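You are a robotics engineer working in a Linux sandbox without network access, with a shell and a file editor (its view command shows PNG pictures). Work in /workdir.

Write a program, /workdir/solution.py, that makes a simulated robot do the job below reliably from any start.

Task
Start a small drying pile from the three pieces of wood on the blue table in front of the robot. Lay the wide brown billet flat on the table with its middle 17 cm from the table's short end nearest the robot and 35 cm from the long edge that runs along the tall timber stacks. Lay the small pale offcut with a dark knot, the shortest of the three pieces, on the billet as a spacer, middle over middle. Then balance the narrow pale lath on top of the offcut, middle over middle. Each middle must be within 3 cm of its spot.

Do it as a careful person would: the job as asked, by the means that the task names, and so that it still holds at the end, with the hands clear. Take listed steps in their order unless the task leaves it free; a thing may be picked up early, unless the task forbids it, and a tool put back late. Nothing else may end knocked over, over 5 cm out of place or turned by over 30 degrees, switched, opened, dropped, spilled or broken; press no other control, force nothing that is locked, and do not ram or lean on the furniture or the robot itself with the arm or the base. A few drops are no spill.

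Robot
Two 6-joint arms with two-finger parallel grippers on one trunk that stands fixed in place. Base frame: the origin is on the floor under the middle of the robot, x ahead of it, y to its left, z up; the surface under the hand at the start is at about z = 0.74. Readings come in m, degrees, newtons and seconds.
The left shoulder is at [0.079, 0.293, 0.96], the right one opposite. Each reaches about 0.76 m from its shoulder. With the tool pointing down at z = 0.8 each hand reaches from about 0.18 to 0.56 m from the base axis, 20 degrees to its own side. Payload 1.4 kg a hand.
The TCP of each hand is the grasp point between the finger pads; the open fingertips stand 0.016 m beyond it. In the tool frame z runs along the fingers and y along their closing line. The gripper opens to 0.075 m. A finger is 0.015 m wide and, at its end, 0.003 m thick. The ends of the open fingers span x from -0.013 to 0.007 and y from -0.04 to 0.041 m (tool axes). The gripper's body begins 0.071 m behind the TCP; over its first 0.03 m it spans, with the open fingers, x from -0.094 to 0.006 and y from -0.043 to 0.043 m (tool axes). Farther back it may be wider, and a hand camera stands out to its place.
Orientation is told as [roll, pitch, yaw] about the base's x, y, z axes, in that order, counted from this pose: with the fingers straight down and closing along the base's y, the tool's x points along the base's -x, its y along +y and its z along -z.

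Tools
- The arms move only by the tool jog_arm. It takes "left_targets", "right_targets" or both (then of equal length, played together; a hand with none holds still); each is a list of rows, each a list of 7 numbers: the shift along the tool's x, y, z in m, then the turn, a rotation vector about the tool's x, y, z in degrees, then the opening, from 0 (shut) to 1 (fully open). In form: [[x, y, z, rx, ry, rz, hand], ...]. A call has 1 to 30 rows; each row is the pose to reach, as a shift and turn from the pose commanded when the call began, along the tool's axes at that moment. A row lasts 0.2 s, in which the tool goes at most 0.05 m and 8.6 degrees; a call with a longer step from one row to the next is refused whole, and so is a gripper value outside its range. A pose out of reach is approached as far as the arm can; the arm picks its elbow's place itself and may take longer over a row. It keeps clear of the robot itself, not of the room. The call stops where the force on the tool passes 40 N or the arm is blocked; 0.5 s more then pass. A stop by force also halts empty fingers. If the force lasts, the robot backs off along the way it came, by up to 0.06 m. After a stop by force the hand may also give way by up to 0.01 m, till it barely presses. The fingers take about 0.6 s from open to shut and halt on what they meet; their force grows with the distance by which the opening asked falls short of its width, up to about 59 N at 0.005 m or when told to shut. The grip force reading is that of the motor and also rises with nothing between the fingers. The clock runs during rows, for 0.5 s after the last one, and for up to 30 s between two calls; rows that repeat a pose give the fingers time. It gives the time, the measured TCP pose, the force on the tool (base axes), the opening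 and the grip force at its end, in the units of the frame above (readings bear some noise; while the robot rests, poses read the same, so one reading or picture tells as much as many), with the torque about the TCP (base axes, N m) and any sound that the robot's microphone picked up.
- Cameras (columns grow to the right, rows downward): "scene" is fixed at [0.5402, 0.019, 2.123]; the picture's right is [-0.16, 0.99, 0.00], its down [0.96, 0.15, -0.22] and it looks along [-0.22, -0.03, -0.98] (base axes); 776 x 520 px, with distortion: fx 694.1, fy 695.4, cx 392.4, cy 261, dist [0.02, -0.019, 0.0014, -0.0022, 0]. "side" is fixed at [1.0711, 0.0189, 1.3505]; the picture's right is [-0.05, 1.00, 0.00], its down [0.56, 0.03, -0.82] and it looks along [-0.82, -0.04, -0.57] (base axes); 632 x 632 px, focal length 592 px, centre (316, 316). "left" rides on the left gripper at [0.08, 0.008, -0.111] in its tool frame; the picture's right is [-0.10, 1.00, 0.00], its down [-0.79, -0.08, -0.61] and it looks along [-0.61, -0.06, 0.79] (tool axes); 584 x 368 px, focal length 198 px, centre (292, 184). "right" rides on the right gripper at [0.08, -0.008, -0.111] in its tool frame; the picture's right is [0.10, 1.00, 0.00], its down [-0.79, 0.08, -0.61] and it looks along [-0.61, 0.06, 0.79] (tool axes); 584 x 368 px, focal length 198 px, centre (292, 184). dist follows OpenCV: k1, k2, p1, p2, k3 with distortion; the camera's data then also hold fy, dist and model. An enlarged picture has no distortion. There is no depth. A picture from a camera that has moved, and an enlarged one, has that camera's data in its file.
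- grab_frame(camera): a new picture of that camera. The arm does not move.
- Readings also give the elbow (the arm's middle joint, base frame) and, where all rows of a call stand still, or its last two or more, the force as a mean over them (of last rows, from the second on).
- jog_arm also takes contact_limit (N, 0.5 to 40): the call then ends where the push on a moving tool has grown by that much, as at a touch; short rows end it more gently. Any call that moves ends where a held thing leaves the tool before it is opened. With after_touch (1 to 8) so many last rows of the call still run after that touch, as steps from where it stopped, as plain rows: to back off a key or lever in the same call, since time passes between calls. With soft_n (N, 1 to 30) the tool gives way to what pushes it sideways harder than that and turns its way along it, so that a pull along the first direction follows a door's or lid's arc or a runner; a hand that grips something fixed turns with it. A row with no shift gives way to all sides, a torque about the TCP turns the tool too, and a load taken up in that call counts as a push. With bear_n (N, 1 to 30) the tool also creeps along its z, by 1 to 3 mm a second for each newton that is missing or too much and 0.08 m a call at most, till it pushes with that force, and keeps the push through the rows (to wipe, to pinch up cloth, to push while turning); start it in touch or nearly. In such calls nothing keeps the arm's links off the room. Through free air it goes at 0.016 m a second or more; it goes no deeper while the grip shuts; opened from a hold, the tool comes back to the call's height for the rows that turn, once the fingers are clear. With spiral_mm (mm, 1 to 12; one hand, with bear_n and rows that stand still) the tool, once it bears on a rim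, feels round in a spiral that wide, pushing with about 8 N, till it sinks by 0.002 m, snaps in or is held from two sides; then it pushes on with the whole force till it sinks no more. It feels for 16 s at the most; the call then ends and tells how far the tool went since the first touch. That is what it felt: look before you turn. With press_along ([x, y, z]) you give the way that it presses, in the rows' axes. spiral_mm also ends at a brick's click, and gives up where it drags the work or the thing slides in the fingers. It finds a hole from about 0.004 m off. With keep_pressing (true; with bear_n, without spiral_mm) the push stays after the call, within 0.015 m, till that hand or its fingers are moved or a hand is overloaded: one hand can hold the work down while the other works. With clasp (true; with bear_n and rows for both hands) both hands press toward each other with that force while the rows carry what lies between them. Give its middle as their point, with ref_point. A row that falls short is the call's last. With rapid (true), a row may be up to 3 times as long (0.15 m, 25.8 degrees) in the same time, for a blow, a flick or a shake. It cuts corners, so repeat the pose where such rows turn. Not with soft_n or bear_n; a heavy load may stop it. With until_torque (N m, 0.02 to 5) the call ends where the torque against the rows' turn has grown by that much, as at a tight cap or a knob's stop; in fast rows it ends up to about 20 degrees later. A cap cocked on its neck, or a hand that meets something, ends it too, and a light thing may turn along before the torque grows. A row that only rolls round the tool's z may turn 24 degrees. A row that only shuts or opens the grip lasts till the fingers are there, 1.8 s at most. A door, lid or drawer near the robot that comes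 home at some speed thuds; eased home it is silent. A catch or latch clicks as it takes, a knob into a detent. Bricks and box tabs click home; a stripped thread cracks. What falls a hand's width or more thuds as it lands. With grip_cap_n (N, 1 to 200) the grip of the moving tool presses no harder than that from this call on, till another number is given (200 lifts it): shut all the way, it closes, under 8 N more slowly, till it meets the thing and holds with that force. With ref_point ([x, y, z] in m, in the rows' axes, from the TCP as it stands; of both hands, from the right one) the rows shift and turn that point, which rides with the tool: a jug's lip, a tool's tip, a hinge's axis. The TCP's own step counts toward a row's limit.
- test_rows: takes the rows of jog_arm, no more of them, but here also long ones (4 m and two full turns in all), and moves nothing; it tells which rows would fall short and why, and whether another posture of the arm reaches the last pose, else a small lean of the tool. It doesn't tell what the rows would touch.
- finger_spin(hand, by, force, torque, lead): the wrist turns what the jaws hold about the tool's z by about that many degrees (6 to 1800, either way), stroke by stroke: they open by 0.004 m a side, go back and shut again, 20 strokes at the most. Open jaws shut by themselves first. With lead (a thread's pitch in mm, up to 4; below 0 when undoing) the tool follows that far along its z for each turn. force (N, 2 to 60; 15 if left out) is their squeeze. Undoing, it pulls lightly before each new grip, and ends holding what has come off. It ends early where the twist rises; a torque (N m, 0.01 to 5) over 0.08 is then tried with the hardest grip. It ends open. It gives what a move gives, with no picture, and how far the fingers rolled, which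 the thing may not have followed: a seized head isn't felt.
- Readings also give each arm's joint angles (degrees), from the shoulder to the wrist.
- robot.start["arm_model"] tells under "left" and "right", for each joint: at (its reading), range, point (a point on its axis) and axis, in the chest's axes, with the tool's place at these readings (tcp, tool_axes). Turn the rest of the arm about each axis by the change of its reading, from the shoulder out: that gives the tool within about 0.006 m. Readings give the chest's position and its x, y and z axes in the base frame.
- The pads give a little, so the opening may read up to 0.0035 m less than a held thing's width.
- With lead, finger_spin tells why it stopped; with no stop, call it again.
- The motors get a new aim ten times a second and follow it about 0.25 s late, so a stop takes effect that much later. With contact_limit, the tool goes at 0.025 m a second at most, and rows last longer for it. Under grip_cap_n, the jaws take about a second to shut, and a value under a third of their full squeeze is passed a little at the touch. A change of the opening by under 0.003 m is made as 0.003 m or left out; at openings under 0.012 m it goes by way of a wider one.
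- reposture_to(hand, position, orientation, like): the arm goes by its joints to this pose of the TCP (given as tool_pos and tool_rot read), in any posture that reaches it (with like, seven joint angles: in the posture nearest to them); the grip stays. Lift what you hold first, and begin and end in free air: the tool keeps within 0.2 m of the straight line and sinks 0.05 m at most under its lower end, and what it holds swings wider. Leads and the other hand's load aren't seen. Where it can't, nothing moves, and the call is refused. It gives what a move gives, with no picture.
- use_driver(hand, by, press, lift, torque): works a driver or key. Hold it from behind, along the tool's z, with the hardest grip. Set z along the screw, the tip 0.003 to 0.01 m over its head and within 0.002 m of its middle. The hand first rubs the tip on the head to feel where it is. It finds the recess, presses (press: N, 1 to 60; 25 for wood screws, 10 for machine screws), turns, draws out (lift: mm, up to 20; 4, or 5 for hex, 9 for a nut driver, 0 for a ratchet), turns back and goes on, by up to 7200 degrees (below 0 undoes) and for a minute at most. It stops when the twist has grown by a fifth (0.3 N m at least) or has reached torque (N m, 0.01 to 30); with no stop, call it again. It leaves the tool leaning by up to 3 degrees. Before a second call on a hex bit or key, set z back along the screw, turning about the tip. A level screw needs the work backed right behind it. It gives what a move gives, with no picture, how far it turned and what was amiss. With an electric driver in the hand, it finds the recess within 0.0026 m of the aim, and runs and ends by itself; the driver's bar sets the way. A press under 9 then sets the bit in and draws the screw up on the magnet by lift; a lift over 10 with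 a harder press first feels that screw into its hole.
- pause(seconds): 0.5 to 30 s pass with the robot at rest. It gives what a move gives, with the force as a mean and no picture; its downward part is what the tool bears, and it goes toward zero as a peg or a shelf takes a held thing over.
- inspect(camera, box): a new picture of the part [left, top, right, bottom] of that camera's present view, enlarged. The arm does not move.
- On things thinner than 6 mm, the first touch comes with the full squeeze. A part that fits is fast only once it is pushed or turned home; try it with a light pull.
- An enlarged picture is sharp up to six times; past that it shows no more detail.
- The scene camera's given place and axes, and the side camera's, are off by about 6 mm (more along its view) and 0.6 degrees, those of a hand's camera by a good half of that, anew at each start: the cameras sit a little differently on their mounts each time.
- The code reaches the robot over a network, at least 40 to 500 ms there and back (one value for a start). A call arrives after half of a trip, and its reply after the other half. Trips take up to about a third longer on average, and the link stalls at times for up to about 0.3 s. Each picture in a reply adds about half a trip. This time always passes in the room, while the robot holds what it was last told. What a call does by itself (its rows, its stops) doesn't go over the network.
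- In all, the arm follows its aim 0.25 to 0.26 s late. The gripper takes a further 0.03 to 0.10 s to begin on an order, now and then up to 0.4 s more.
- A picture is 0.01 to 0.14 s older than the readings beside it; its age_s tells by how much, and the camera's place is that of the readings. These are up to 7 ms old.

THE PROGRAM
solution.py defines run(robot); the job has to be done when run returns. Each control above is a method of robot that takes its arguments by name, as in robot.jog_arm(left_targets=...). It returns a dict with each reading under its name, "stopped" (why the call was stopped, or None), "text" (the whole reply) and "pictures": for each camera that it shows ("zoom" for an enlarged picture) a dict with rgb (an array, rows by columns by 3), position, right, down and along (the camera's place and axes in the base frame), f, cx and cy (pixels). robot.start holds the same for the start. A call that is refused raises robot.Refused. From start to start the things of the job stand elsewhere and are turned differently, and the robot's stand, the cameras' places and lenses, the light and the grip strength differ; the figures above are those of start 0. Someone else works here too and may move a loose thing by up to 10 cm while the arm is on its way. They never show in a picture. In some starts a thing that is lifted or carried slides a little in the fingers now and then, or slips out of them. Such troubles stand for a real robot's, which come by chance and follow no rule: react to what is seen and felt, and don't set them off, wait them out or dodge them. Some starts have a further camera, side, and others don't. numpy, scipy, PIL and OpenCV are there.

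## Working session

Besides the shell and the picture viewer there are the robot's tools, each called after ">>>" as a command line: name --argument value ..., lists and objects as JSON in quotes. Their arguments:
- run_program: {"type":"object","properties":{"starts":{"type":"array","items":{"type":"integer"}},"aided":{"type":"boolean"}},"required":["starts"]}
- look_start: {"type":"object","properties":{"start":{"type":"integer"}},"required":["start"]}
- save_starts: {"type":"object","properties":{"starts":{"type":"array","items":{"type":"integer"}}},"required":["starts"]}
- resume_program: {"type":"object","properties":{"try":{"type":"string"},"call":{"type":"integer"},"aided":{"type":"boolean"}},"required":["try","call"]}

Start 0 reads:
clock: 0.0
left_tool_pos: [0.3499, 0.1843, 0.958]
left_tool_rot: [0.4, -0.2, 0.1]
left_force: [0.1, 0.3, -0.2]
left_ft_torque: [-0.03, -0.01, 0.0]
left_grip_width: 0.075
left_grip_force: 0.0
left_joint angles: [19.3, 17.9, 0.0, 88.8, 73.3, 90.4, 19.4]
left_elbow: [0.1549, 0.267, 1.211]
right_tool_pos: [0.3506, -0.1799, 0.9487]
right_tool_rot: [0.4, 0.0, 0.2]
right_force: [-0.7, 0.5, -0.3]
right_ft_torque: [-0.01, 0.01, -0.02]
right_grip_width: 0.075
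right_grip_force: 0.2
right_joint angles: [19.6, 18.5, 0.0, 90.1, 71.2, 89.6, 19.4]
right_elbow: [0.158, -0.2648, 1.21]
chest position: [-0.0001, 0.0, 0.96]
chest axes: [[1.0, 0.0, 0.0], [0.0, 1.0, 0.0], [0.0, 0.0, 1.0]]
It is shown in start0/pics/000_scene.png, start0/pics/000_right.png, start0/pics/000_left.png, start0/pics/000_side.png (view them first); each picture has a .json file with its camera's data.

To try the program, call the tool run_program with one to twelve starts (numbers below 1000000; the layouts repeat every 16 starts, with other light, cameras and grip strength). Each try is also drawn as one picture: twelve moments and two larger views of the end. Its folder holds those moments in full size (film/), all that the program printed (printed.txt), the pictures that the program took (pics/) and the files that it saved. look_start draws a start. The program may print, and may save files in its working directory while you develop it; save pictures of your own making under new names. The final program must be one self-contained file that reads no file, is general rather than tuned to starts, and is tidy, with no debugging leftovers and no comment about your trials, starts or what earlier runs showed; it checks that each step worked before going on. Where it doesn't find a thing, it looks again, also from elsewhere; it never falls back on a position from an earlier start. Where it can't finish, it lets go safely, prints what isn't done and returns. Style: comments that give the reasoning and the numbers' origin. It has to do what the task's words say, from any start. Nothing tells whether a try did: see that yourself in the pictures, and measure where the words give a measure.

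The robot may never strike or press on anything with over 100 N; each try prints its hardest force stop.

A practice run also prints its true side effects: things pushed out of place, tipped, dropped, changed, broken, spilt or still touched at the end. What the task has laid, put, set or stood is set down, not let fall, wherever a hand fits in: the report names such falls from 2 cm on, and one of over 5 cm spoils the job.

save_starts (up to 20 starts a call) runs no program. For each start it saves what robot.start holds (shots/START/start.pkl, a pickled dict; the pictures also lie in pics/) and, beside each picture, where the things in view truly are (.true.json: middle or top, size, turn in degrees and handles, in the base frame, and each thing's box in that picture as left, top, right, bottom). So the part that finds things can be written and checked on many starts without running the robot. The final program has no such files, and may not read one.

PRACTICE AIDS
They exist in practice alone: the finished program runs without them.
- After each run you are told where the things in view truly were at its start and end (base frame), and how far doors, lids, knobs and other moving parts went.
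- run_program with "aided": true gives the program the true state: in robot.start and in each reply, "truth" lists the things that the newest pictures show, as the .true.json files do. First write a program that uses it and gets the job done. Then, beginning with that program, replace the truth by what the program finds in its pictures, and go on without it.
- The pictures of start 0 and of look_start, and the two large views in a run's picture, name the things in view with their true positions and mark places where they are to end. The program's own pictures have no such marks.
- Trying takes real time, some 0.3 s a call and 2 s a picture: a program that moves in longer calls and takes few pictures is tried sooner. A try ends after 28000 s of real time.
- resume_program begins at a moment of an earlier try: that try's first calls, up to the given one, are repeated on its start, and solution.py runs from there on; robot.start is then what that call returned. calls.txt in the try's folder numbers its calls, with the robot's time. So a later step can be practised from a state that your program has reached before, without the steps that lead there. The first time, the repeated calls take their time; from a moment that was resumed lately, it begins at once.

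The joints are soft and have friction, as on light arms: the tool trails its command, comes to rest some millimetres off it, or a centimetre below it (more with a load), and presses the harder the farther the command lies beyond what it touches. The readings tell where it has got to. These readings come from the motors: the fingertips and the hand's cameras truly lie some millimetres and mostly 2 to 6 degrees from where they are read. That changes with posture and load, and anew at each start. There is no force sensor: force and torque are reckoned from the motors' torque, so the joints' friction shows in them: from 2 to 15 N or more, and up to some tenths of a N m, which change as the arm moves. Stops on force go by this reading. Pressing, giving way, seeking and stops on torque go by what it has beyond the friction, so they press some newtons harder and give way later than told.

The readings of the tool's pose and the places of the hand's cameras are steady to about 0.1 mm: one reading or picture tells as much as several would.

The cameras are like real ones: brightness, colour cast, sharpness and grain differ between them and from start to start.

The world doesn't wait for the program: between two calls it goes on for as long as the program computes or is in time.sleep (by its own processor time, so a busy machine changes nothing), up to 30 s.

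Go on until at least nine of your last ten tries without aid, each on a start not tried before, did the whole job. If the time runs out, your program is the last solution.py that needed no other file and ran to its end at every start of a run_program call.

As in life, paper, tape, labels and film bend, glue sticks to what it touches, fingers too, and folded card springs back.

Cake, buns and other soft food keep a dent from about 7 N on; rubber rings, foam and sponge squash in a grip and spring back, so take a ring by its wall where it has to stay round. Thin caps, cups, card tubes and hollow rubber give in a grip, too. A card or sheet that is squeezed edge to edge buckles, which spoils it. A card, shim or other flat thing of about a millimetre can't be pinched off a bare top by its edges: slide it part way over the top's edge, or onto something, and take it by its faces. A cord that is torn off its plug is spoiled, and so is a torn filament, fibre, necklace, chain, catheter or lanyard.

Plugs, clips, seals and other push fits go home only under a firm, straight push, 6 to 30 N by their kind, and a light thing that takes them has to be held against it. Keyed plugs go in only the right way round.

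```bash
cd /workdir; ls -laR . | head -50; for f in start0/pics/*.json; do echo $f; cat $f; echo; done
```

```text
.:
total 16
drwxr-xr-x  4 agent agent 4096 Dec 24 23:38 .
drwxr-xr-x 22 root  root  4096 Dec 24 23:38 ..
drwxr-xr-x  2 agent agent 4096 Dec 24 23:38 pics
drwxr-xr-x  3 agent agent 4096 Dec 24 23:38 start0

./pics:
total 8
drwxr-xr-x 2 agent agent 4096 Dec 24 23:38 .
drwxr-xr-x 4 agent agent 4096 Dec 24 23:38 ..

./start0:
total 12
drwxr-xr-x 3 agent agent 4096 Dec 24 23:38 .
drwxr-xr-x 4 agent agent 4096 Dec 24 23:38 ..
drwxr-xr-x 2 agent agent 4096 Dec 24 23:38 pics

./start0/pics:
total 1604
drwxr-xr-x 2 agent agent   4096 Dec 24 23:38 .
drwxr-xr-x 3 agent agent   4096 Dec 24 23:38 ..
-rw-r--r-- 1 agent agent    197 Jan  1  1970 000_left.json
-rw-r--r-- 1 agent agent 317407 Jan  1  1970 000_left.png
-rw-r--r-- 1 agent agent    198 Jan  1  1970 000_right.json
-rw-r--r-- 1 agent agent 299709 Jan  1  1970 000_right.png
-rw-r--r-- 1 agent agent    272 Jan  1  1970 000_scene.json
-rw-r--r-- 1 agent agent 488577 Jan  1  1970 000_scene.png
-rw-r--r-- 1 agent agent    196 Jan  1  1970 000_side.json
-rw-r--r-- 1 agent agent 501015 Jan  1  1970 000_side.png
start0/pics/000_left.json
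{"position": [0.2697, 0.192, 1.0709], "right": [0.0969, 0.9953, 0.007], "down": [0.7841, -0.0807, 0.6153], "along": [0.6129, -0.0541, -0.7883], "f": 198.3, "cx": 292.0, "cy": 184.0, "age_s": 0.035}
start0/pics/000_right.json
{"position": [0.2715, -0.1897, 1.0592], "right": [-0.0993, 0.995, 0.0069], "down": [0.7853, 0.0741, 0.6147], "along": [0.6111, 0.0664, -0.7887], "f": 198.3, "cx": 292.0, "cy": 184.0, "age_s": 0.029}
start0/pics/000_scene.json
{"position": [0.5402, 0.019, 2.123], "right": [-0.1584, 0.9874, 0.0], "down": [0.9633, 0.1545, -0.2194], "along": [-0.2166, -0.0347, -0.9756], "f": 694.1, "cx": 392.4, "cy": 261.0, "fy": 695.4, "dist": [0.02, -0.019, 0.0014, -0.0022, 0], "model": "radial", "age_s": 0.053}
start0/pics/000_side.json
{"position": [1.0711, 0.0189, 1.3505], "right": [-0.0452, 0.999, 0.0], "down": [0.5645, 0.0255, -0.825], "along": [-0.8242, -0.0373, -0.5651], "f": 591.7, "cx": 316.0, "cy": 316.0, "age_s": 0.098}
```

View /workdir/start0/pics/000_scene.png

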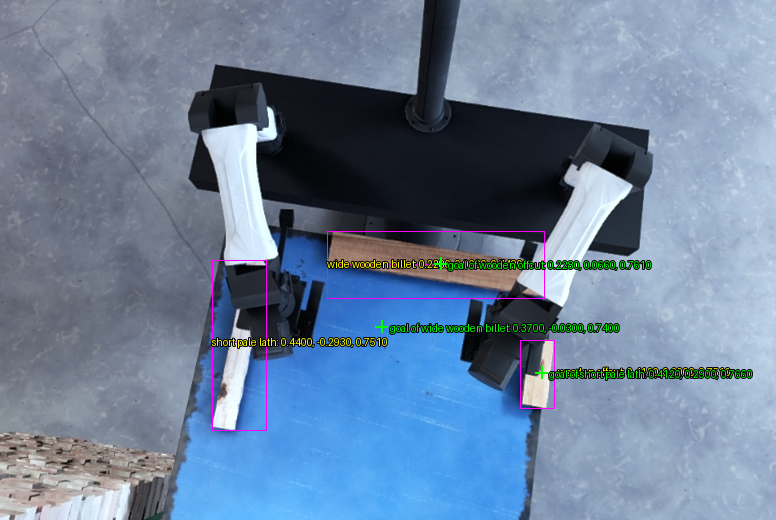

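View /workdir/start0/pics/000_side.png

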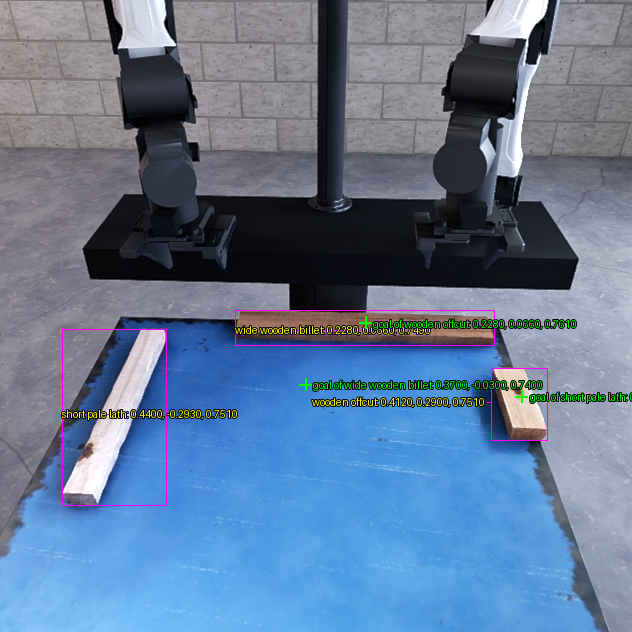

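View /workdir/start0/pics/000_left.png

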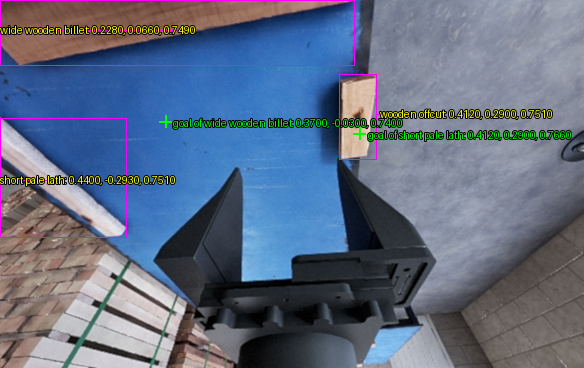

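View /workdir/start0/pics/000_right.png

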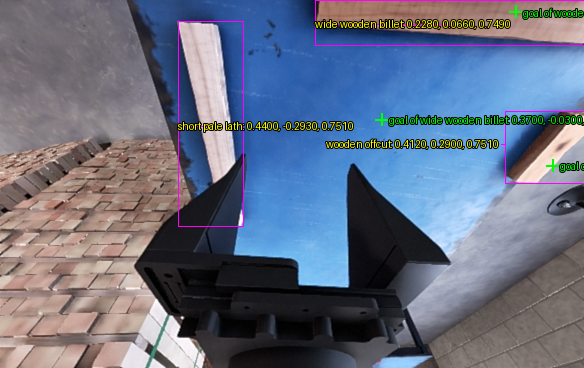

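>>> save_starts --starts '[0,1,2,3,4,5,6,7,8,9,10,11,12,13,14,15,16,17,18,19]'

```text
shots/0: start.pkl, pics/000_scene.true.json, pics/000_right.true.json, pics/000_left.true.json, pics/000_side.true.json
shots/1: start.pkl, pics/000_scene.true.json, pics/000_right.true.json, pics/000_left.true.json, pics/000_side.true.json
shots/2: start.pkl, pics/000_scene.true.json, pics/000_right.true.json, pics/000_left.true.json, pics/000_side.true.json
shots/3: start.pkl, pics/000_scene.true.json, pics/000_right.true.json, pics/000_left.true.json, pics/000_side.true.json
shots/4: start.pkl, pics/000_scene.true.json, pics/000_right.true.json, pics/000_left.true.json, pics/000_side.true.json
shots/5: start.pkl, pics/000_scene.true.json, pics/000_right.true.json, pics/000_left.true.json, pics/000_side.true.json
shots/6: start.pkl, pics/000_scene.true.json, pics/000_right.true.json, pics/000_left.true.json, pics/000_side.true.json
shots/7: start.pkl, pics/000_scene.true.json, pics/000_right.true.json, pics/000_left.true.json, pics/000_side.true.json
shots/8: start.pkl, pics/000_scene.true.json, pics/000_right.true.json, pics/000_left.true.json, pics/000_side.true.json
shots/9: start.pkl, pics/000_scene.true.json, pics/000_right.true.json, pics/000_left.true.json, pics/000_side.true.json
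shots/10: start.pkl, pics/000_scene.true.json, pics/000_right.true.json, pics/000_left.true.json, pics/000_side.true.json
shots/11: start.pkl, pics/000_scene.true.json, pics/000_right.true.json, pics/000_left.true.json, pics/000_side.true.json
shots/12: start.pkl, pics/000_scene.true.json, pics/000_right.true.json, pics/000_left.true.json, pics/000_side.true.json
shots/13: start.pkl, pics/000_scene.true.json, pics/000_right.true.json, pics/000_left.true.json, pics/000_side.true.json
shots/14: start.pkl, pics/000_scene.true.json, pics/000_right.true.json, pics/000_left.true.json, pics/000_side.true.json
shots/15: start.pkl, pics/000_scene.true.json, pics/000_right.true.json, pics/000_left.true.json, pics/000_side.true.json
shots/16: start.pkl, pics/000_scene.true.json, pics/000_right.true.json, pics/000_left.true.json, pics/000_side.true.json
shots/17: start.pkl, pics/000_scene.true.json, pics/000_right.true.json, pics/000_left.true.json, pics/000_side.true.json
shots/18: start.pkl, pics/000_scene.true.json, pics/000_right.true.json, pics/000_left.true.json, pics/000_side.true.json
shots/19: start.pkl, pics/000_scene.true.json, pics/000_right.true.json, pics/000_left.true.json, pics/000_side.true.json
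```

```bash
cd /workdir; ls -R shots/0 shots/1; cat shots/0/pics/000_scene.true.json; echo; cat shots/0/pics/000_left.true.json; python3 -c "
import pickle
s=pickle.load(open('shots/0/start.pkl','rb'))
for k,v in s.items():
    if k=='pictures':
        for c,p in v.items(): print(c,{a:(b if a!='rgb' else b.shape) for a,b in p.items()})
    else: print(k,':',v)
"; nproc; free -g; python3 -V; pip list 2>/dev/null
```

```text
shots/0:
pics
start.pkl

shots/0/pics:
000_left.json
000_left.png
000_left.true.json
000_right.json
000_right.png
000_right.true.json
000_scene.json
000_scene.png
000_scene.true.json
000_side.json
000_side.png
000_side.true.json

shots/1:
pics
start.pkl

shots/1/pics:
000_left.json
000_left.png
000_left.true.json
000_right.json
000_right.png
000_right.true.json
000_scene.json
000_scene.png
000_scene.true.json
000_side.json
000_side.png
000_side.true.json
{"time_s": 0.0, "things": [{"name": "wide wooden billet", "centre": [0.228, 0.066, 0.749], "size": [0.065, 0.44, 0.018], "yaw": -180.0, "tilt": 0, "foot_top_z": [0.74, 0.758], "box": [327, 231, 544, 298]}, {"name": "far table top", "top": [0.37, -0.03, 0.74], "size": [0.64, 0.3], "yaw": 90.0}, {"name": "wooden offcut", "centre": [0.412, 0.29, 0.751], "size": [0.048, 0.13, 0.023], "yaw": 90.0, "tilt": 0, "foot_top_z": [0.74, 0.763], "box": [520, 340, 554, 408]}, {"name": "short pale lath", "centre": [0.44, -0.293, 0.751], "size": [0.04, 0.344, 0.022], "yaw": 90.0, "tilt": 0, "foot_top_z": [0.74, 0.762], "box": [212, 260, 266, 430]}]}
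{"time_s": 0.0, "things": [{"name": "wide wooden billet", "centre": [0.228, 0.066, 0.749], "size": [0.065, 0.44, 0.018], "yaw": -180.0, "tilt": 0, "foot_top_z": [0.74, 0.758], "box": [0, 0, 354, 65]}, {"name": "far table top", "top": [0.37, -0.03, 0.74], "size": [0.64, 0.3], "yaw": 90.0}, {"name": "wooden offcut", "centre": [0.412, 0.29, 0.751], "size": [0.048, 0.13, 0.023], "yaw": 90.0, "tilt": 0, "foot_top_z": [0.74, 0.763], "box": [339, 74, 376, 159]}, {"name": "short pale lath", "centre": [0.44, -0.293, 0.751], "size": [0.04, 0.344, 0.022], "yaw": 90.0, "tilt": 0, "foot_top_z": [0.74, 0.762], "box": [0, 118, 126, 237]}]}stopped : None
text : clock: 0.0
left_tool_pos: [0.3499, 0.1843, 0.958]
left_tool_rot: [0.4, -0.2, 0.1]
left_force: [0.1, 0.3, -0.2]
left_ft_torque: [-0.03, -0.01, 0.0]
left_grip_width: 0.075
left_grip_force: 0.0
left_joint angles: [19.3, 17.9, 0.0, 88.8, 73.3, 90.4, 19.4]
left_elbow: [0.1549, 0.267, 1.211]
right_tool_pos: [0.3506, -0.1799, 0.9487]
right_tool_rot: [0.4, 0.0, 0.2]
right_force: [-0.7, 0.5, -0.3]
right_ft_torque: [-0.01, 0.01, -0.02]
right_grip_width: 0.075
right_grip_force: 0.2
right_joint angles: [19.6, 18.5, 0.0, 90.1, 71.2, 89.6, 19.4]
right_elbow: [0.158, -0.2648, 1.21]
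chest position: [-0.0001, 0.0, 0.96]
chest axes: [[1.0, 0.0, 0.0], [0.0, 1.0, 0.0], [0.0, 0.0, 1.0]]
clock : 0.0
left_tool_pos : [0.3499, 0.1843, 0.958]
left_tool_rot : [0.4, -0.2, 0.1]
left_force : [0.1, 0.3, -0.2]
left_ft_torque : [-0.03, -0.01, 0.0]
left_grip_width : 0.075
left_grip_force : 0.0
left_joint angles : [19.3, 17.9, 0.0, 88.8, 73.3, 90.4, 19.4]
left_elbow : [0.1549, 0.267, 1.211]
right_tool_pos : [0.3506, -0.1799, 0.9487]
right_tool_rot : [0.4, 0.0, 0.2]
right_force : [-0.7, 0.5, -0.3]
right_ft_torque : [-0.01, 0.01, -0.02]
right_grip_width : 0.075
right_grip_force : 0.2
right_joint angles : [19.6, 18.5, 0.0, 90.1, 71.2, 89.6, 19.4]
right_elbow : [0.158, -0.2648, 1.21]
chest position : [-0.0001, 0.0, 0.96]
chest axes : [[1.0, 0.0, 0.0], [0.0, 1.0, 0.0], [0.0, 0.0, 1.0]]
scene {'position': array([0.5402, 0.019 , 2.123 ]), 'right': array([-0.1584,  0.9874,  0.    ]), 'down': array([ 0.9633,  0.1545, -0.2194]), 'along': array([-0.2166, -0.0347, -0.9756]), 'f': 694.1, 'cx': 392.4, 'cy': 261.0, 'fy': 695.4, 'dist': array([ 0.02  , -0.019 ,  0.0014, -0.0022,  0.    ]), 'model': 'radial', 'age_s': 0.053, 'rgb': (520, 776, 3)}
right {'position': array([ 0.2715, -0.1897,  1.0592]), 'right': array([-0.0993,  0.995 ,  0.0069]), 'down': array([0.7853, 0.0741, 0.6147]), 'along': array([ 0.6111,  0.0664, -0.7887]), 'f': 198.3, 'cx': 292.0, 'cy': 184.0, 'age_s': 0.029, 'rgb': (368, 584, 3)}
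left {'position': array([0.2697, 0.192 , 1.0709]), 'right': array([0.0969, 0.9953, 0.007 ]), 'down': array([ 0.7841, -0.0807,  0.6153]), 'along': array([ 0.6129, -0.0541, -0.7883]), 'f': 198.3, 'cx': 292.0, 'cy': 184.0, 'age_s': 0.035, 'rgb': (368, 584, 3)}
side {'position': array([1.0711, 0.0189, 1.3505]), 'right': array([-0.0452,  0.999 ,  0.    ]), 'down': array([ 0.5645,  0.0255, -0.825 ]), 'along': array([-0.8242, -0.0373, -0.5651]), 'f': 591.7, 'cx': 316.0, 'cy': 316.0, 'age_s': 0.098, 'rgb': (632, 632, 3)}
arm_model : {'left': {'at': [19.29, 17.9, 0.0, 88.76, 73.3, 90.41, 19.37], 'range': [[-148.0, 173.0], [-88.0, 118.0], [0.0, 0.0], [2.0, 175.0], [-88.0, 88.0], [2.0, 178.0], [-118.0, 118.0]], 'point': [[0.06, 0.3, -0.0409], [0.0789, 0.2934, 0.0], [0.0789, 0.2934, 0.0], [0.1555, 0.2666, 0.2512], [0.3932, 0.1833, 0.2385], [0.4306, 0.1703, 0.1645], [0.3934, 0.1836, 0.1292]], 'axis': [[0.0, 0.0, -1.0], [0.3303, 0.9439, 0.0], [0.0, 0.0, 0.0], [0.3303, 0.9439, 0.0], [0.3303, 0.9439, 0.0], [0.9439, -0.3303, 0.0006], [-0.0029, -0.0066, 1.0]], 'slides': [False, False, False, False, False, False, False], 'tcp': [0.3498, 0.1844, -0.002], 'tool_axes': [[-1.0, -0.0015, -0.0029], [-0.0015, 1.0, 0.0066], [0.0029, 0.0066, -1.0]]}, 'right': {'at': [19.59, 18.46, 0.0, 90.14, 71.23, 89.63, 19.44], 'range': [[-148.0, 173.0], [-88.0, 118.0], [0.0, 0.0], [2.0, 175.0], [-88.0, 88.0], [2.0, 178.0], [-118.0, 118.0]], 'point': [[0.06, -0.3, -0.0409], [0.0788, -0.2933, 0.0], [0.0788, -0.2933, 0.0], [0.1576, -0.2652, 0.2504], [0.3944, -0.181, 0.2291], [0.4318, -0.1677, 0.1552], [0.3946, -0.1807, 0.1198]], 'axis': [[0.0, 0.0, 1.0], [-0.3353, 0.9421, 0.0], [0.0, 0.0, 0.0], [-0.3353, 0.9421, 0.0], [-0.3353, 0.9421, 0.0], [-0.9421, -0.3353, -0.003], [0.0006, 0.0071, -1.0]], 'slides': [False, False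, False, False, False, False, False], 'tcp': [0.3507, -0.1798, -0.0112], 'tool_axes': [[-1.0, -0.0027, -0.0007], [-0.0027, 1.0, 0.0071], [0.0006, 0.0071, -1.0]]}}
2
               total        used        free      shared  buff/cache   available
Mem:               3           0           3           0           0           3
Swap:              0           0           0
Python 3.13.15
```

```bash
cd /workdir; python3 -c "
import numpy, scipy, cv2, PIL; print(numpy.__version__, scipy.__version__, cv2.__version__, PIL.__version__)
import pickle, json, glob
for i in range(20):
    s=pickle.load(open(f'shots/{i}/start.pkl','rb'))
    print('---',i, list(s['pictures']), s['left_tool_pos'], s['right_tool_pos'], s['chest position'])
    for c in ('scene','side'):
        if c in s['pictures']:
            p=s['pictures'][c]; print('  ',c,p['position'],p['along'],p['right'],p['f'],p['rgb'].shape)
    T={}
    for f in glob.glob(f'shots/{i}/pics/*.true.json'):
        for t in json.load(open(f))['things']: T[t['name']]=t
    for n in sorted(T):
        t=T[n]; print('  ',n,t.get('centre',t.get('top')),t['size'],t['yaw'],t.get('tilt'))
"
python3 - <<'E'
import pickle, cv2, numpy as np
for cam in ('scene','side'):
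  for k in range(2):
    ims=[]
    for i in range(k*8,k*8+8):
        s=pickle.load(open(f'/workdir/shots/{i}/start.pkl','rb'))
        if cam in s['pictures']: im=s['pictures'][cam]['rgb']
        else: im=np.zeros((100,100,3),np.uint8)
        h,w=im.shape[:2]; sc=min(640/w,480/h)
        im=cv2.resize(im,None,fx=sc,fy=sc,interpolation=cv2.INTER_AREA); o=np.zeros((480,640,3),np.uint8); o[:im.shape[0],:im.shape[1]]=im
        cv2.putText(o,str(i),(5,25),0,1,(255,255,0),2)
        ims.append(o)
    ims.append(o*0)
    m=np.vstack([np.hstack(ims[r*3:r*3+3]) for r in range(3)])
    cv2.imwrite(f'/workdir/pics/m_{cam}{k}.png',m[...,::-1])
E
```

```text
2.3.5 1.16.1 4.12.0 12.3.0
--- 0 ['scene', 'right', 'left', 'side'] [0.3499, 0.1843, 0.958] [0.3506, -0.1799, 0.9487] [-0.0001, 0.0, 0.96]
   scene [0.5402 0.019  2.123 ] [-0.2166 -0.0347 -0.9756] [-0.1584  0.9874  0.    ] 694.1 (520, 776, 3)
   side [1.0711 0.0189 1.3505] [-0.8242 -0.0373 -0.5651] [-0.0452  0.999   0.    ] 591.7 (632, 632, 3)
   far table top [0.37, -0.03, 0.74] [0.64, 0.3] 90.0 None
   short pale lath [0.44, -0.293, 0.751] [0.04, 0.344, 0.022] 90.0 0
   wide wooden billet [0.228, 0.066, 0.749] [0.065, 0.44, 0.018] -180.0 0
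   wooden offcut [0.412, 0.29, 0.751] [0.048, 0.13, 0.023] 90.0 0
--- 1 ['scene', 'right', 'left', 'side'] [0.3137, 0.117, 0.9943] [0.3031, -0.1393, 0.9586] [-0.0, 0.0001, 0.9599]
   scene [0.4642 0.0228 1.7258] [-0.1206 -0.0986 -0.9878] [-0.6328  0.7743  0.    ] 657.9 (520, 776, 3)
   side [1.6145 0.1177 1.8382] [-0.7869 -0.1282 -0.6036] [-0.1607  0.987   0.    ] 868.2 (632, 632, 3)
   far table top [0.32, -0.08, 0.74] [0.64, 0.3] 90.0 None
   short pale lath [0.456, -0.27, 0.751] [0.04, 0.344, 0.022] 90.0 0
   wide wooden billet [0.311, 0.023, 0.749] [0.065, 0.44, 0.018] 180.0 0
   wooden offcut [0.464, 0.176, 0.751] [0.048, 0.13, 0.023] 90.0 0
--- 2 ['scene', 'right', 'left', 'side'] [0.3247, 0.0856, 0.9202] [0.302, -0.142, 0.9682] [-0.0001, 0.0, 0.9599]
   scene [ 0.6203 -0.0563  1.717 ] [-0.3421  0.0239 -0.9394] [0.0698 0.9976 0.    ] 558.6 (520, 776, 3)
   side [1.075  0.0257 1.3218] [-0.8401 -0.0966 -0.5338] [-0.1143  0.9934  0.    ] 647.9 (632, 632, 3)
   far table top [0.37, -0.03, 0.74] [0.64, 0.3] 90.0 None
   short pale lath [0.429, -0.297, 0.751] [0.04, 0.344, 0.022] 90.0 0
   wide wooden billet [0.271, -0.037, 0.749] [0.065, 0.44, 0.018] 180.0 0
   wooden offcut [0.341, 0.233, 0.751] [0.048, 0.13, 0.023] 90.0 0
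--- 3 ['scene', 'right', 'left', 'side'] [0.2732, 0.0211, 0.984] [0.2874, -0.2696, 1.0274] [-0.0001, 0.0, 0.9601]
   scene [ 0.732  -0.0774  2.0925] [-0.3314 -0.0294 -0.943 ] [-0.0883  0.9961  0.    ] 694.1 (520, 776, 3)
   side [ 1.3142 -0.1975  1.6695] [-0.7628  0.0472 -0.6449] [0.0618 0.9981 0.    ] 868.2 (632, 632, 3)
   far table top [0.37, -0.13, 0.74] [0.64, 0.3] 90.0 None
   short pale lath [0.467, -0.302, 0.751] [0.04, 0.344, 0.022] 90.0 0
   wide wooden billet [0.235, -0.136, 0.749] [0.065, 0.44, 0.018] 180.0 0
   wooden offcut [0.261, 0.174, 0.751] [0.048, 0.13, 0.023] 90.0 0
--- 4 ['scene', 'right', 'left', 'side'] [0.3565, 0.1648, 0.9193] [0.3086, -0.128, 0.969] [0.0002, 0.0, 0.96]
   scene [0.7868 0.0509 2.0648] [-0.3246 -0.0695 -0.9433] [-0.2094  0.9778  0.    ] 694.1 (520, 776, 3)
   side [ 1.089  -0.1532  1.4402] [-0.7123  0.1426 -0.6873] [0.1963 0.9805 0.    ] 669.5 (632, 632, 3)
   far table top [0.42, -0.03, 0.74] [0.64, 0.3] 90.0 None
   short pale lath [0.538, -0.29, 0.751] [0.04, 0.344, 0.022] 90.0 0
   wide wooden billet [0.357, 0.035, 0.749] [0.065, 0.44, 0.018] 180.0 0
   wooden offcut [0.471, 0.266, 0.751] [0.048, 0.13, 0.023] 90.0 0
--- 5 ['scene', 'right', 'left', 'side'] [0.3175, 0.101, 0.9594] [0.3229, -0.2254, 0.9931] [-0.0001, 0.0001, 0.9601]
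   scene [0.6871 0.1052 1.7302] [-0.3085 -0.1654 -0.9367] [-0.4726  0.8813  0.    ] 679.9 (520, 776, 3)
   side [1.4747 0.0048 1.5361] [-0.8385 -0.0755 -0.5396] [-0.0896  0.996   0.    ] 868.2 (632, 632, 3)
   far table top [0.42, -0.08, 0.74] [0.64, 0.3] 90.0 None
   short pale lath [0.527, -0.365, 0.751] [0.04, 0.344, 0.022] 90.0 0
   wide wooden billet [0.368, -0.003, 0.749] [0.065, 0.44, 0.018] 180.0 0
   wooden offcut [0.478, 0.229, 0.751] [0.048, 0.13, 0.023] 90.0 0
--- 6 ['scene', 'right', 'left', 'side'] [0.2715, -0.0083, 0.9553] [0.2893, -0.3043, 0.9191] [0.0001, 0.0001, 0.9601]
   scene [ 0.5336 -0.2227  1.7822] [-0.201   0.098  -0.9747] [0.4382 0.8989 0.    ] 495.6 (520, 776, 3)
   side [0.8537 0.2765 1.5379] [-0.5364 -0.4567 -0.7097] [-0.6483  0.7614  0.    ] 660.4 (632, 632, 3)
   far table top [0.37, -0.13, 0.74] [0.64, 0.3] 90.0 None
   short pale lath [0.437, -0.423, 0.751] [0.04, 0.344, 0.022] 90.0 0
   wide wooden billet [0.248, -0.122, 0.749] [0.065, 0.44, 0.018] 180.0 0
   wooden offcut [0.313, 0.162, 0.751] [0.048, 0.13, 0.023] 90.0 0
--- 7 ['scene', 'right', 'left', 'side'] [0.263, 0.0759, 0.9896] [0.2898, -0.1663, 0.9893] [0.0, 0.0, 0.9599]
   scene [ 0.6739 -0.0265  2.1299] [-0.2667 -0.0393 -0.963 ] [-0.146   0.9893  0.    ] 694.1 (520, 776, 3)
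   side [ 1.1246 -0.2385  1.3736] [-0.7792  0.1543 -0.6075] [0.1942 0.981  0.    ] 702.3 (632, 632, 3)
   far table top [0.37, -0.08, 0.74] [0.64, 0.3] 90.0 None
   short pale lath [0.515, -0.356, 0.751] [0.04, 0.344, 0.022] 90.0 0
   wide wooden billet [0.268, -0.035, 0.749] [0.065, 0.44, 0.018] 180.0 0
   wooden offcut [0.347, 0.237, 0.751] [0.048, 0.13, 0.023] 90.0 0
--- 8 ['scene', 'right', 'left', 'side'] [0.3254, 0.0696, 0.9207] [0.2951, -0.1558, 0.9779] [0.0, 0.0, 0.9601]
   scene [ 0.9552 -0.2398  2.0506] [-0.334   0.1196 -0.935 ] [0.3372 0.9414 0.    ] 627.5 (520, 776, 3)
   side [ 1.1993 -0.1438  1.4539] [-0.7144  0.0662 -0.6966] [0.0923 0.9957 0.    ] 661.2 (632, 632, 3)
   far table top [0.37, -0.08, 0.74] [0.64, 0.3] 90.0 None
   short pale lath [0.69, -0.29, 0.751] [0.04, 0.344, 0.022] 90.0 0
   wide wooden billet [0.405, -0.008, 0.749] [0.065, 0.44, 0.018] 180.0 0
   wooden offcut [0.52, 0.179, 0.751] [0.048, 0.13, 0.023] 90.0 0
--- 9 ['scene', 'right', 'left', 'side'] [0.2728, 0.0226, 0.9499] [0.3502, -0.2319, 0.9811] [-0.0001, 0.0, 0.9599]
   scene [ 0.4147 -0.2753  1.7486] [-0.111   0.2106 -0.9712] [0.8846 0.4664 0.    ] 498.6 (520, 776, 3)
   side [ 1.2239 -0.3181  2.1848] [-0.5554  0.1403 -0.8196] [0.2449 0.9696 0.    ] 868.2 (632, 632, 3)
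   far table top [0.32, -0.08, 0.74] [0.64, 0.3] 90.0 None
   short pale lath [0.346, -0.366, 0.751] [0.04, 0.344, 0.022] 90.0 0
   wide wooden billet [0.186, -0.086, 0.749] [0.065, 0.44, 0.018] 180.0 0
   wooden offcut [0.332, 0.193, 0.751] [0.048, 0.13, 0.023] 90.0 0
--- 10 ['scene', 'right', 'left', 'side'] [0.2935, 0.1583, 0.9841] [0.3761, -0.1191, 0.92] [-0.0001, 0.0001, 0.9599]
   scene [ 0.6824 -0.1094  1.7895] [-0.2336  0.0863 -0.9685] [0.3466 0.938  0.    ] 457.7 (520, 776, 3)
   side [ 1.1689 -0.2361  1.4157] [-0.7247  0.2156 -0.6544] [0.2851 0.9585 0.    ] 669.8 (632, 632, 3)
   far table top [0.47, 0.02, 0.74] [0.64, 0.3] 90.0 None
   short pale lath [0.609, -0.277, 0.751] [0.04, 0.344, 0.022] 90.0 0
   wide wooden billet [0.34, 0.1, 0.749] [0.065, 0.44, 0.018] 180.0 0
   wooden offcut [0.463, 0.282, 0.751] [0.048, 0.13, 0.023] 90.0 0
--- 11 ['scene', 'right', 'left', 'side'] [0.3099, 0.1243, 0.9795] [0.3503, -0.182, 0.9204] [-0.0001, -0.0001, 0.96]
   scene [ 0.3915 -0.1542  2.1716] [ 0.0025  0.0556 -0.9984] [ 0.999  -0.0447  0.    ] 693.0 (520, 776, 3)
   side [ 0.9662 -0.2444  1.5537] [-0.6006  0.1922 -0.7761] [0.3047 0.9524 0.    ] 612.2 (632, 632, 3)
   far table top [0.37, -0.08, 0.74] [0.64, 0.3] 90.0 None
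   short pale lath [0.505, -0.358, 0.751] [0.04, 0.344, 0.022] 90.0 0
   wide wooden billet [0.241, 0.027, 0.749] [0.065, 0.44, 0.018] 180.0 0
   wooden offcut [0.456, 0.238, 0.751] [0.048, 0.13, 0.023] 90.0 0
--- 12 ['scene', 'right', 'left', 'side'] [0.2606, 0.0777, 0.9911] [0.2828, -0.1782, 1.0015] [-0.0002, -0.0002, 0.96]
   scene [0.2848 0.0858 2.1586] [-0.0032 -0.1461 -0.9893] [-0.9998  0.0219  0.    ] 694.1 (520, 776, 3)
   side [0.6431 0.5595 1.4838] [-0.3336 -0.6758 -0.6572] [-0.8967  0.4427  0.    ] 712.9 (632, 632, 3)
   far table top [0.37, -0.08, 0.74] [0.64, 0.3] 90.0 None
   short pale lath [0.444, -0.393, 0.751] [0.04, 0.344, 0.022] 90.0 0
   wide wooden billet [0.261, -0.041, 0.749] [0.065, 0.44, 0.018] 180.0 0
   wooden offcut [0.294, 0.219, 0.751] [0.048, 0.13, 0.023] 90.0 0
--- 13 ['scene', 'right', 'left', 'side'] [0.3002, 0.146, 0.9868] [0.3679, -0.1427, 0.92] [-0.0, 0.0002, 0.9599]
   scene [ 0.8013 -0.2353  2.0005] [-0.285   0.1883 -0.9399] [0.5514 0.8343 0.    ] 694.1 (520, 776, 3)
   side [1.0986 0.065  1.3592] [-0.7811 -0.1021 -0.6159] [-0.1296  0.9916  0.    ] 619.0 (632, 632, 3)
   far table top [0.42, -0.03, 0.74] [0.64, 0.3] 90.0 None
   short pale lath [0.569, -0.161, 0.751] [0.04, 0.344, 0.022] 90.0 0
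   wide wooden billet [0.317, -0.018, 0.749] [0.065, 0.44, 0.018] 180.0 0
   wooden offcut [0.425, 0.264, 0.751] [0.048, 0.13, 0.023] 90.0 0
--- 14 ['scene', 'right', 'left', 'side'] [0.2626, 0.0684, 0.9839] [0.4161, -0.2732, 0.919] [0.0002, -0.0002, 0.96]
   scene [ 0.5431 -0.1477  1.827 ] [-0.1658  0.0797 -0.9829] [0.4333 0.9013 0.    ] 470.7 (520, 776, 3)
   side [ 1.1189 -0.3718  1.3519] [-0.7632  0.263  -0.5903] [0.3258 0.9454 0.    ] 707.1 (632, 632, 3)
   far table top [0.37, -0.08, 0.74] [0.64, 0.3] 90.0 None
   short pale lath [0.509, -0.394, 0.751] [0.04, 0.344, 0.022] 90.0 0
   wide wooden billet [0.241, -0.055, 0.749] [0.065, 0.44, 0.018] 180.0 0
   wooden offcut [0.341, 0.24, 0.751] [0.048, 0.13, 0.023] 90.0 0
--- 15 ['scene', 'right', 'left', 'side'] [0.3226, 0.0912, 0.966] [0.376, -0.2558, 0.9195] [-0.0, -0.0001, 0.9601]
   scene [0.3948 0.1645 1.7279] [-0.0864 -0.2076 -0.9744] [-0.9233  0.3841  0.    ] 674.8 (520, 776, 3)
   side [0.9759 0.0458 1.471 ] [-0.6952 -0.1374 -0.7056] [-0.1939  0.981   0.    ] 651.2 (632, 632, 3)
   far table top [0.37, -0.08, 0.74] [0.64, 0.3] 90.0 None
   short pale lath [0.518, -0.247, 0.751] [0.04, 0.344, 0.022] 90.0 0
   wide wooden billet [0.235, -0.031, 0.749] [0.065, 0.44, 0.018] 180.0 0
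   wooden offcut [0.433, 0.197, 0.751] [0.048, 0.13, 0.023] 90.0 0
--- 16 ['scene', 'right', 'left', 'side'] [0.3588, 0.165, 0.9198] [0.2977, -0.1495, 1.012] [-0.0, -0.0, 0.9599]
   scene [ 0.4851 -0.107   2.1301] [-0.1208  0.0724 -0.99  ] [0.5142 0.8577 0.    ] 663.7 (520, 776, 3)
   side [1.0328 0.2681 1.3248] [-0.7638 -0.3358 -0.5512] [-0.4025  0.9154  0.    ] 579.6 (632, 632, 3)
   far table top [0.37, -0.03, 0.74] [0.64, 0.3] 90.0 None
   short pale lath [0.44, -0.293, 0.751] [0.04, 0.344, 0.022] 90.0 0
   wide wooden billet [0.228, 0.066, 0.749] [0.065, 0.44, 0.018] -180.0 0
   wooden offcut [0.412, 0.29, 0.751] [0.048, 0.13, 0.023] 90.0 0
--- 17 ['scene', 'right', 'left', 'side'] [0.3081, 0.1315, 1.0021] [0.3598, -0.1602, 0.9514] [0.0001, 0.0, 0.96]
   scene [ 0.5194 -0.0987  1.722 ] [-0.1797  0.0901 -0.9796] [0.4481 0.894  0.    ] 494.3 (520, 776, 3)
   side [1.2698 0.0405 1.6405] [-0.7579 -0.1079 -0.6434] [-0.1409  0.99    0.    ] 868.2 (632, 632, 3)
   far table top [0.32, -0.08, 0.74] [0.64, 0.3] 90.0 None
   short pale lath [0.456, -0.27, 0.751] [0.04, 0.344, 0.022] 90.0 0
   wide wooden billet [0.311, 0.023, 0.749] [0.065, 0.44, 0.018] 180.0 0
   wooden offcut [0.464, 0.176, 0.751] [0.048, 0.13, 0.023] 90.0 0
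--- 18 ['scene', 'right', 'left', 'side'] [0.3668, 0.1487, 0.9204] [0.3009, -0.1427, 1.0055] [-0.0001, 0.0, 0.9599]
   scene [ 0.2421 -0.1277  1.7655] [ 0.0718  0.1279 -0.9892] [ 0.872  -0.4894  0.    ] 694.1 (520, 776, 3)
   side [0.9268 0.3781 1.3678] [-0.6559 -0.4868 -0.577 ] [-0.596  0.803  0.   ] 630.5 (632, 632, 3)
   far table top [0.37, -0.03, 0.74] [0.64, 0.3] 90.0 None
   short pale lath [0.429, -0.297, 0.751] [0.04, 0.344, 0.022] 90.0 0
   wide wooden billet [0.271, -0.037, 0.749] [0.065, 0.44, 0.018] -180.0 0
   wooden offcut [0.341, 0.233, 0.751] [0.048, 0.13, 0.023] 90.0 0
--- 19 ['scene', 'right', 'left', 'side'] [0.3275, 0.0603, 0.9211] [0.3248, -0.3195, 0.9197] [0.0001, 0.0002, 0.9601]
   scene [0.674  0.1455 2.0858] [-0.3285 -0.1713 -0.9288] [-0.4624  0.8867  0.    ] 694.1 (520, 776, 3)
   side [ 1.0962 -0.204   1.3653] [-0.809   0.0623 -0.5846] [0.0767 0.9971 0.    ] 714.4 (632, 632, 3)
   far table top [0.37, -0.13, 0.74] [0.64, 0.3] 90.0 None
   short pale lath [0.467, -0.302, 0.751] [0.04, 0.344, 0.022] 90.0 0
   wide wooden billet [0.235, -0.136, 0.749] [0.065, 0.44, 0.018] 180.0 0
   wooden offcut [0.261, 0.174, 0.751] [0.048, 0.13, 0.023] 90.0 0
```

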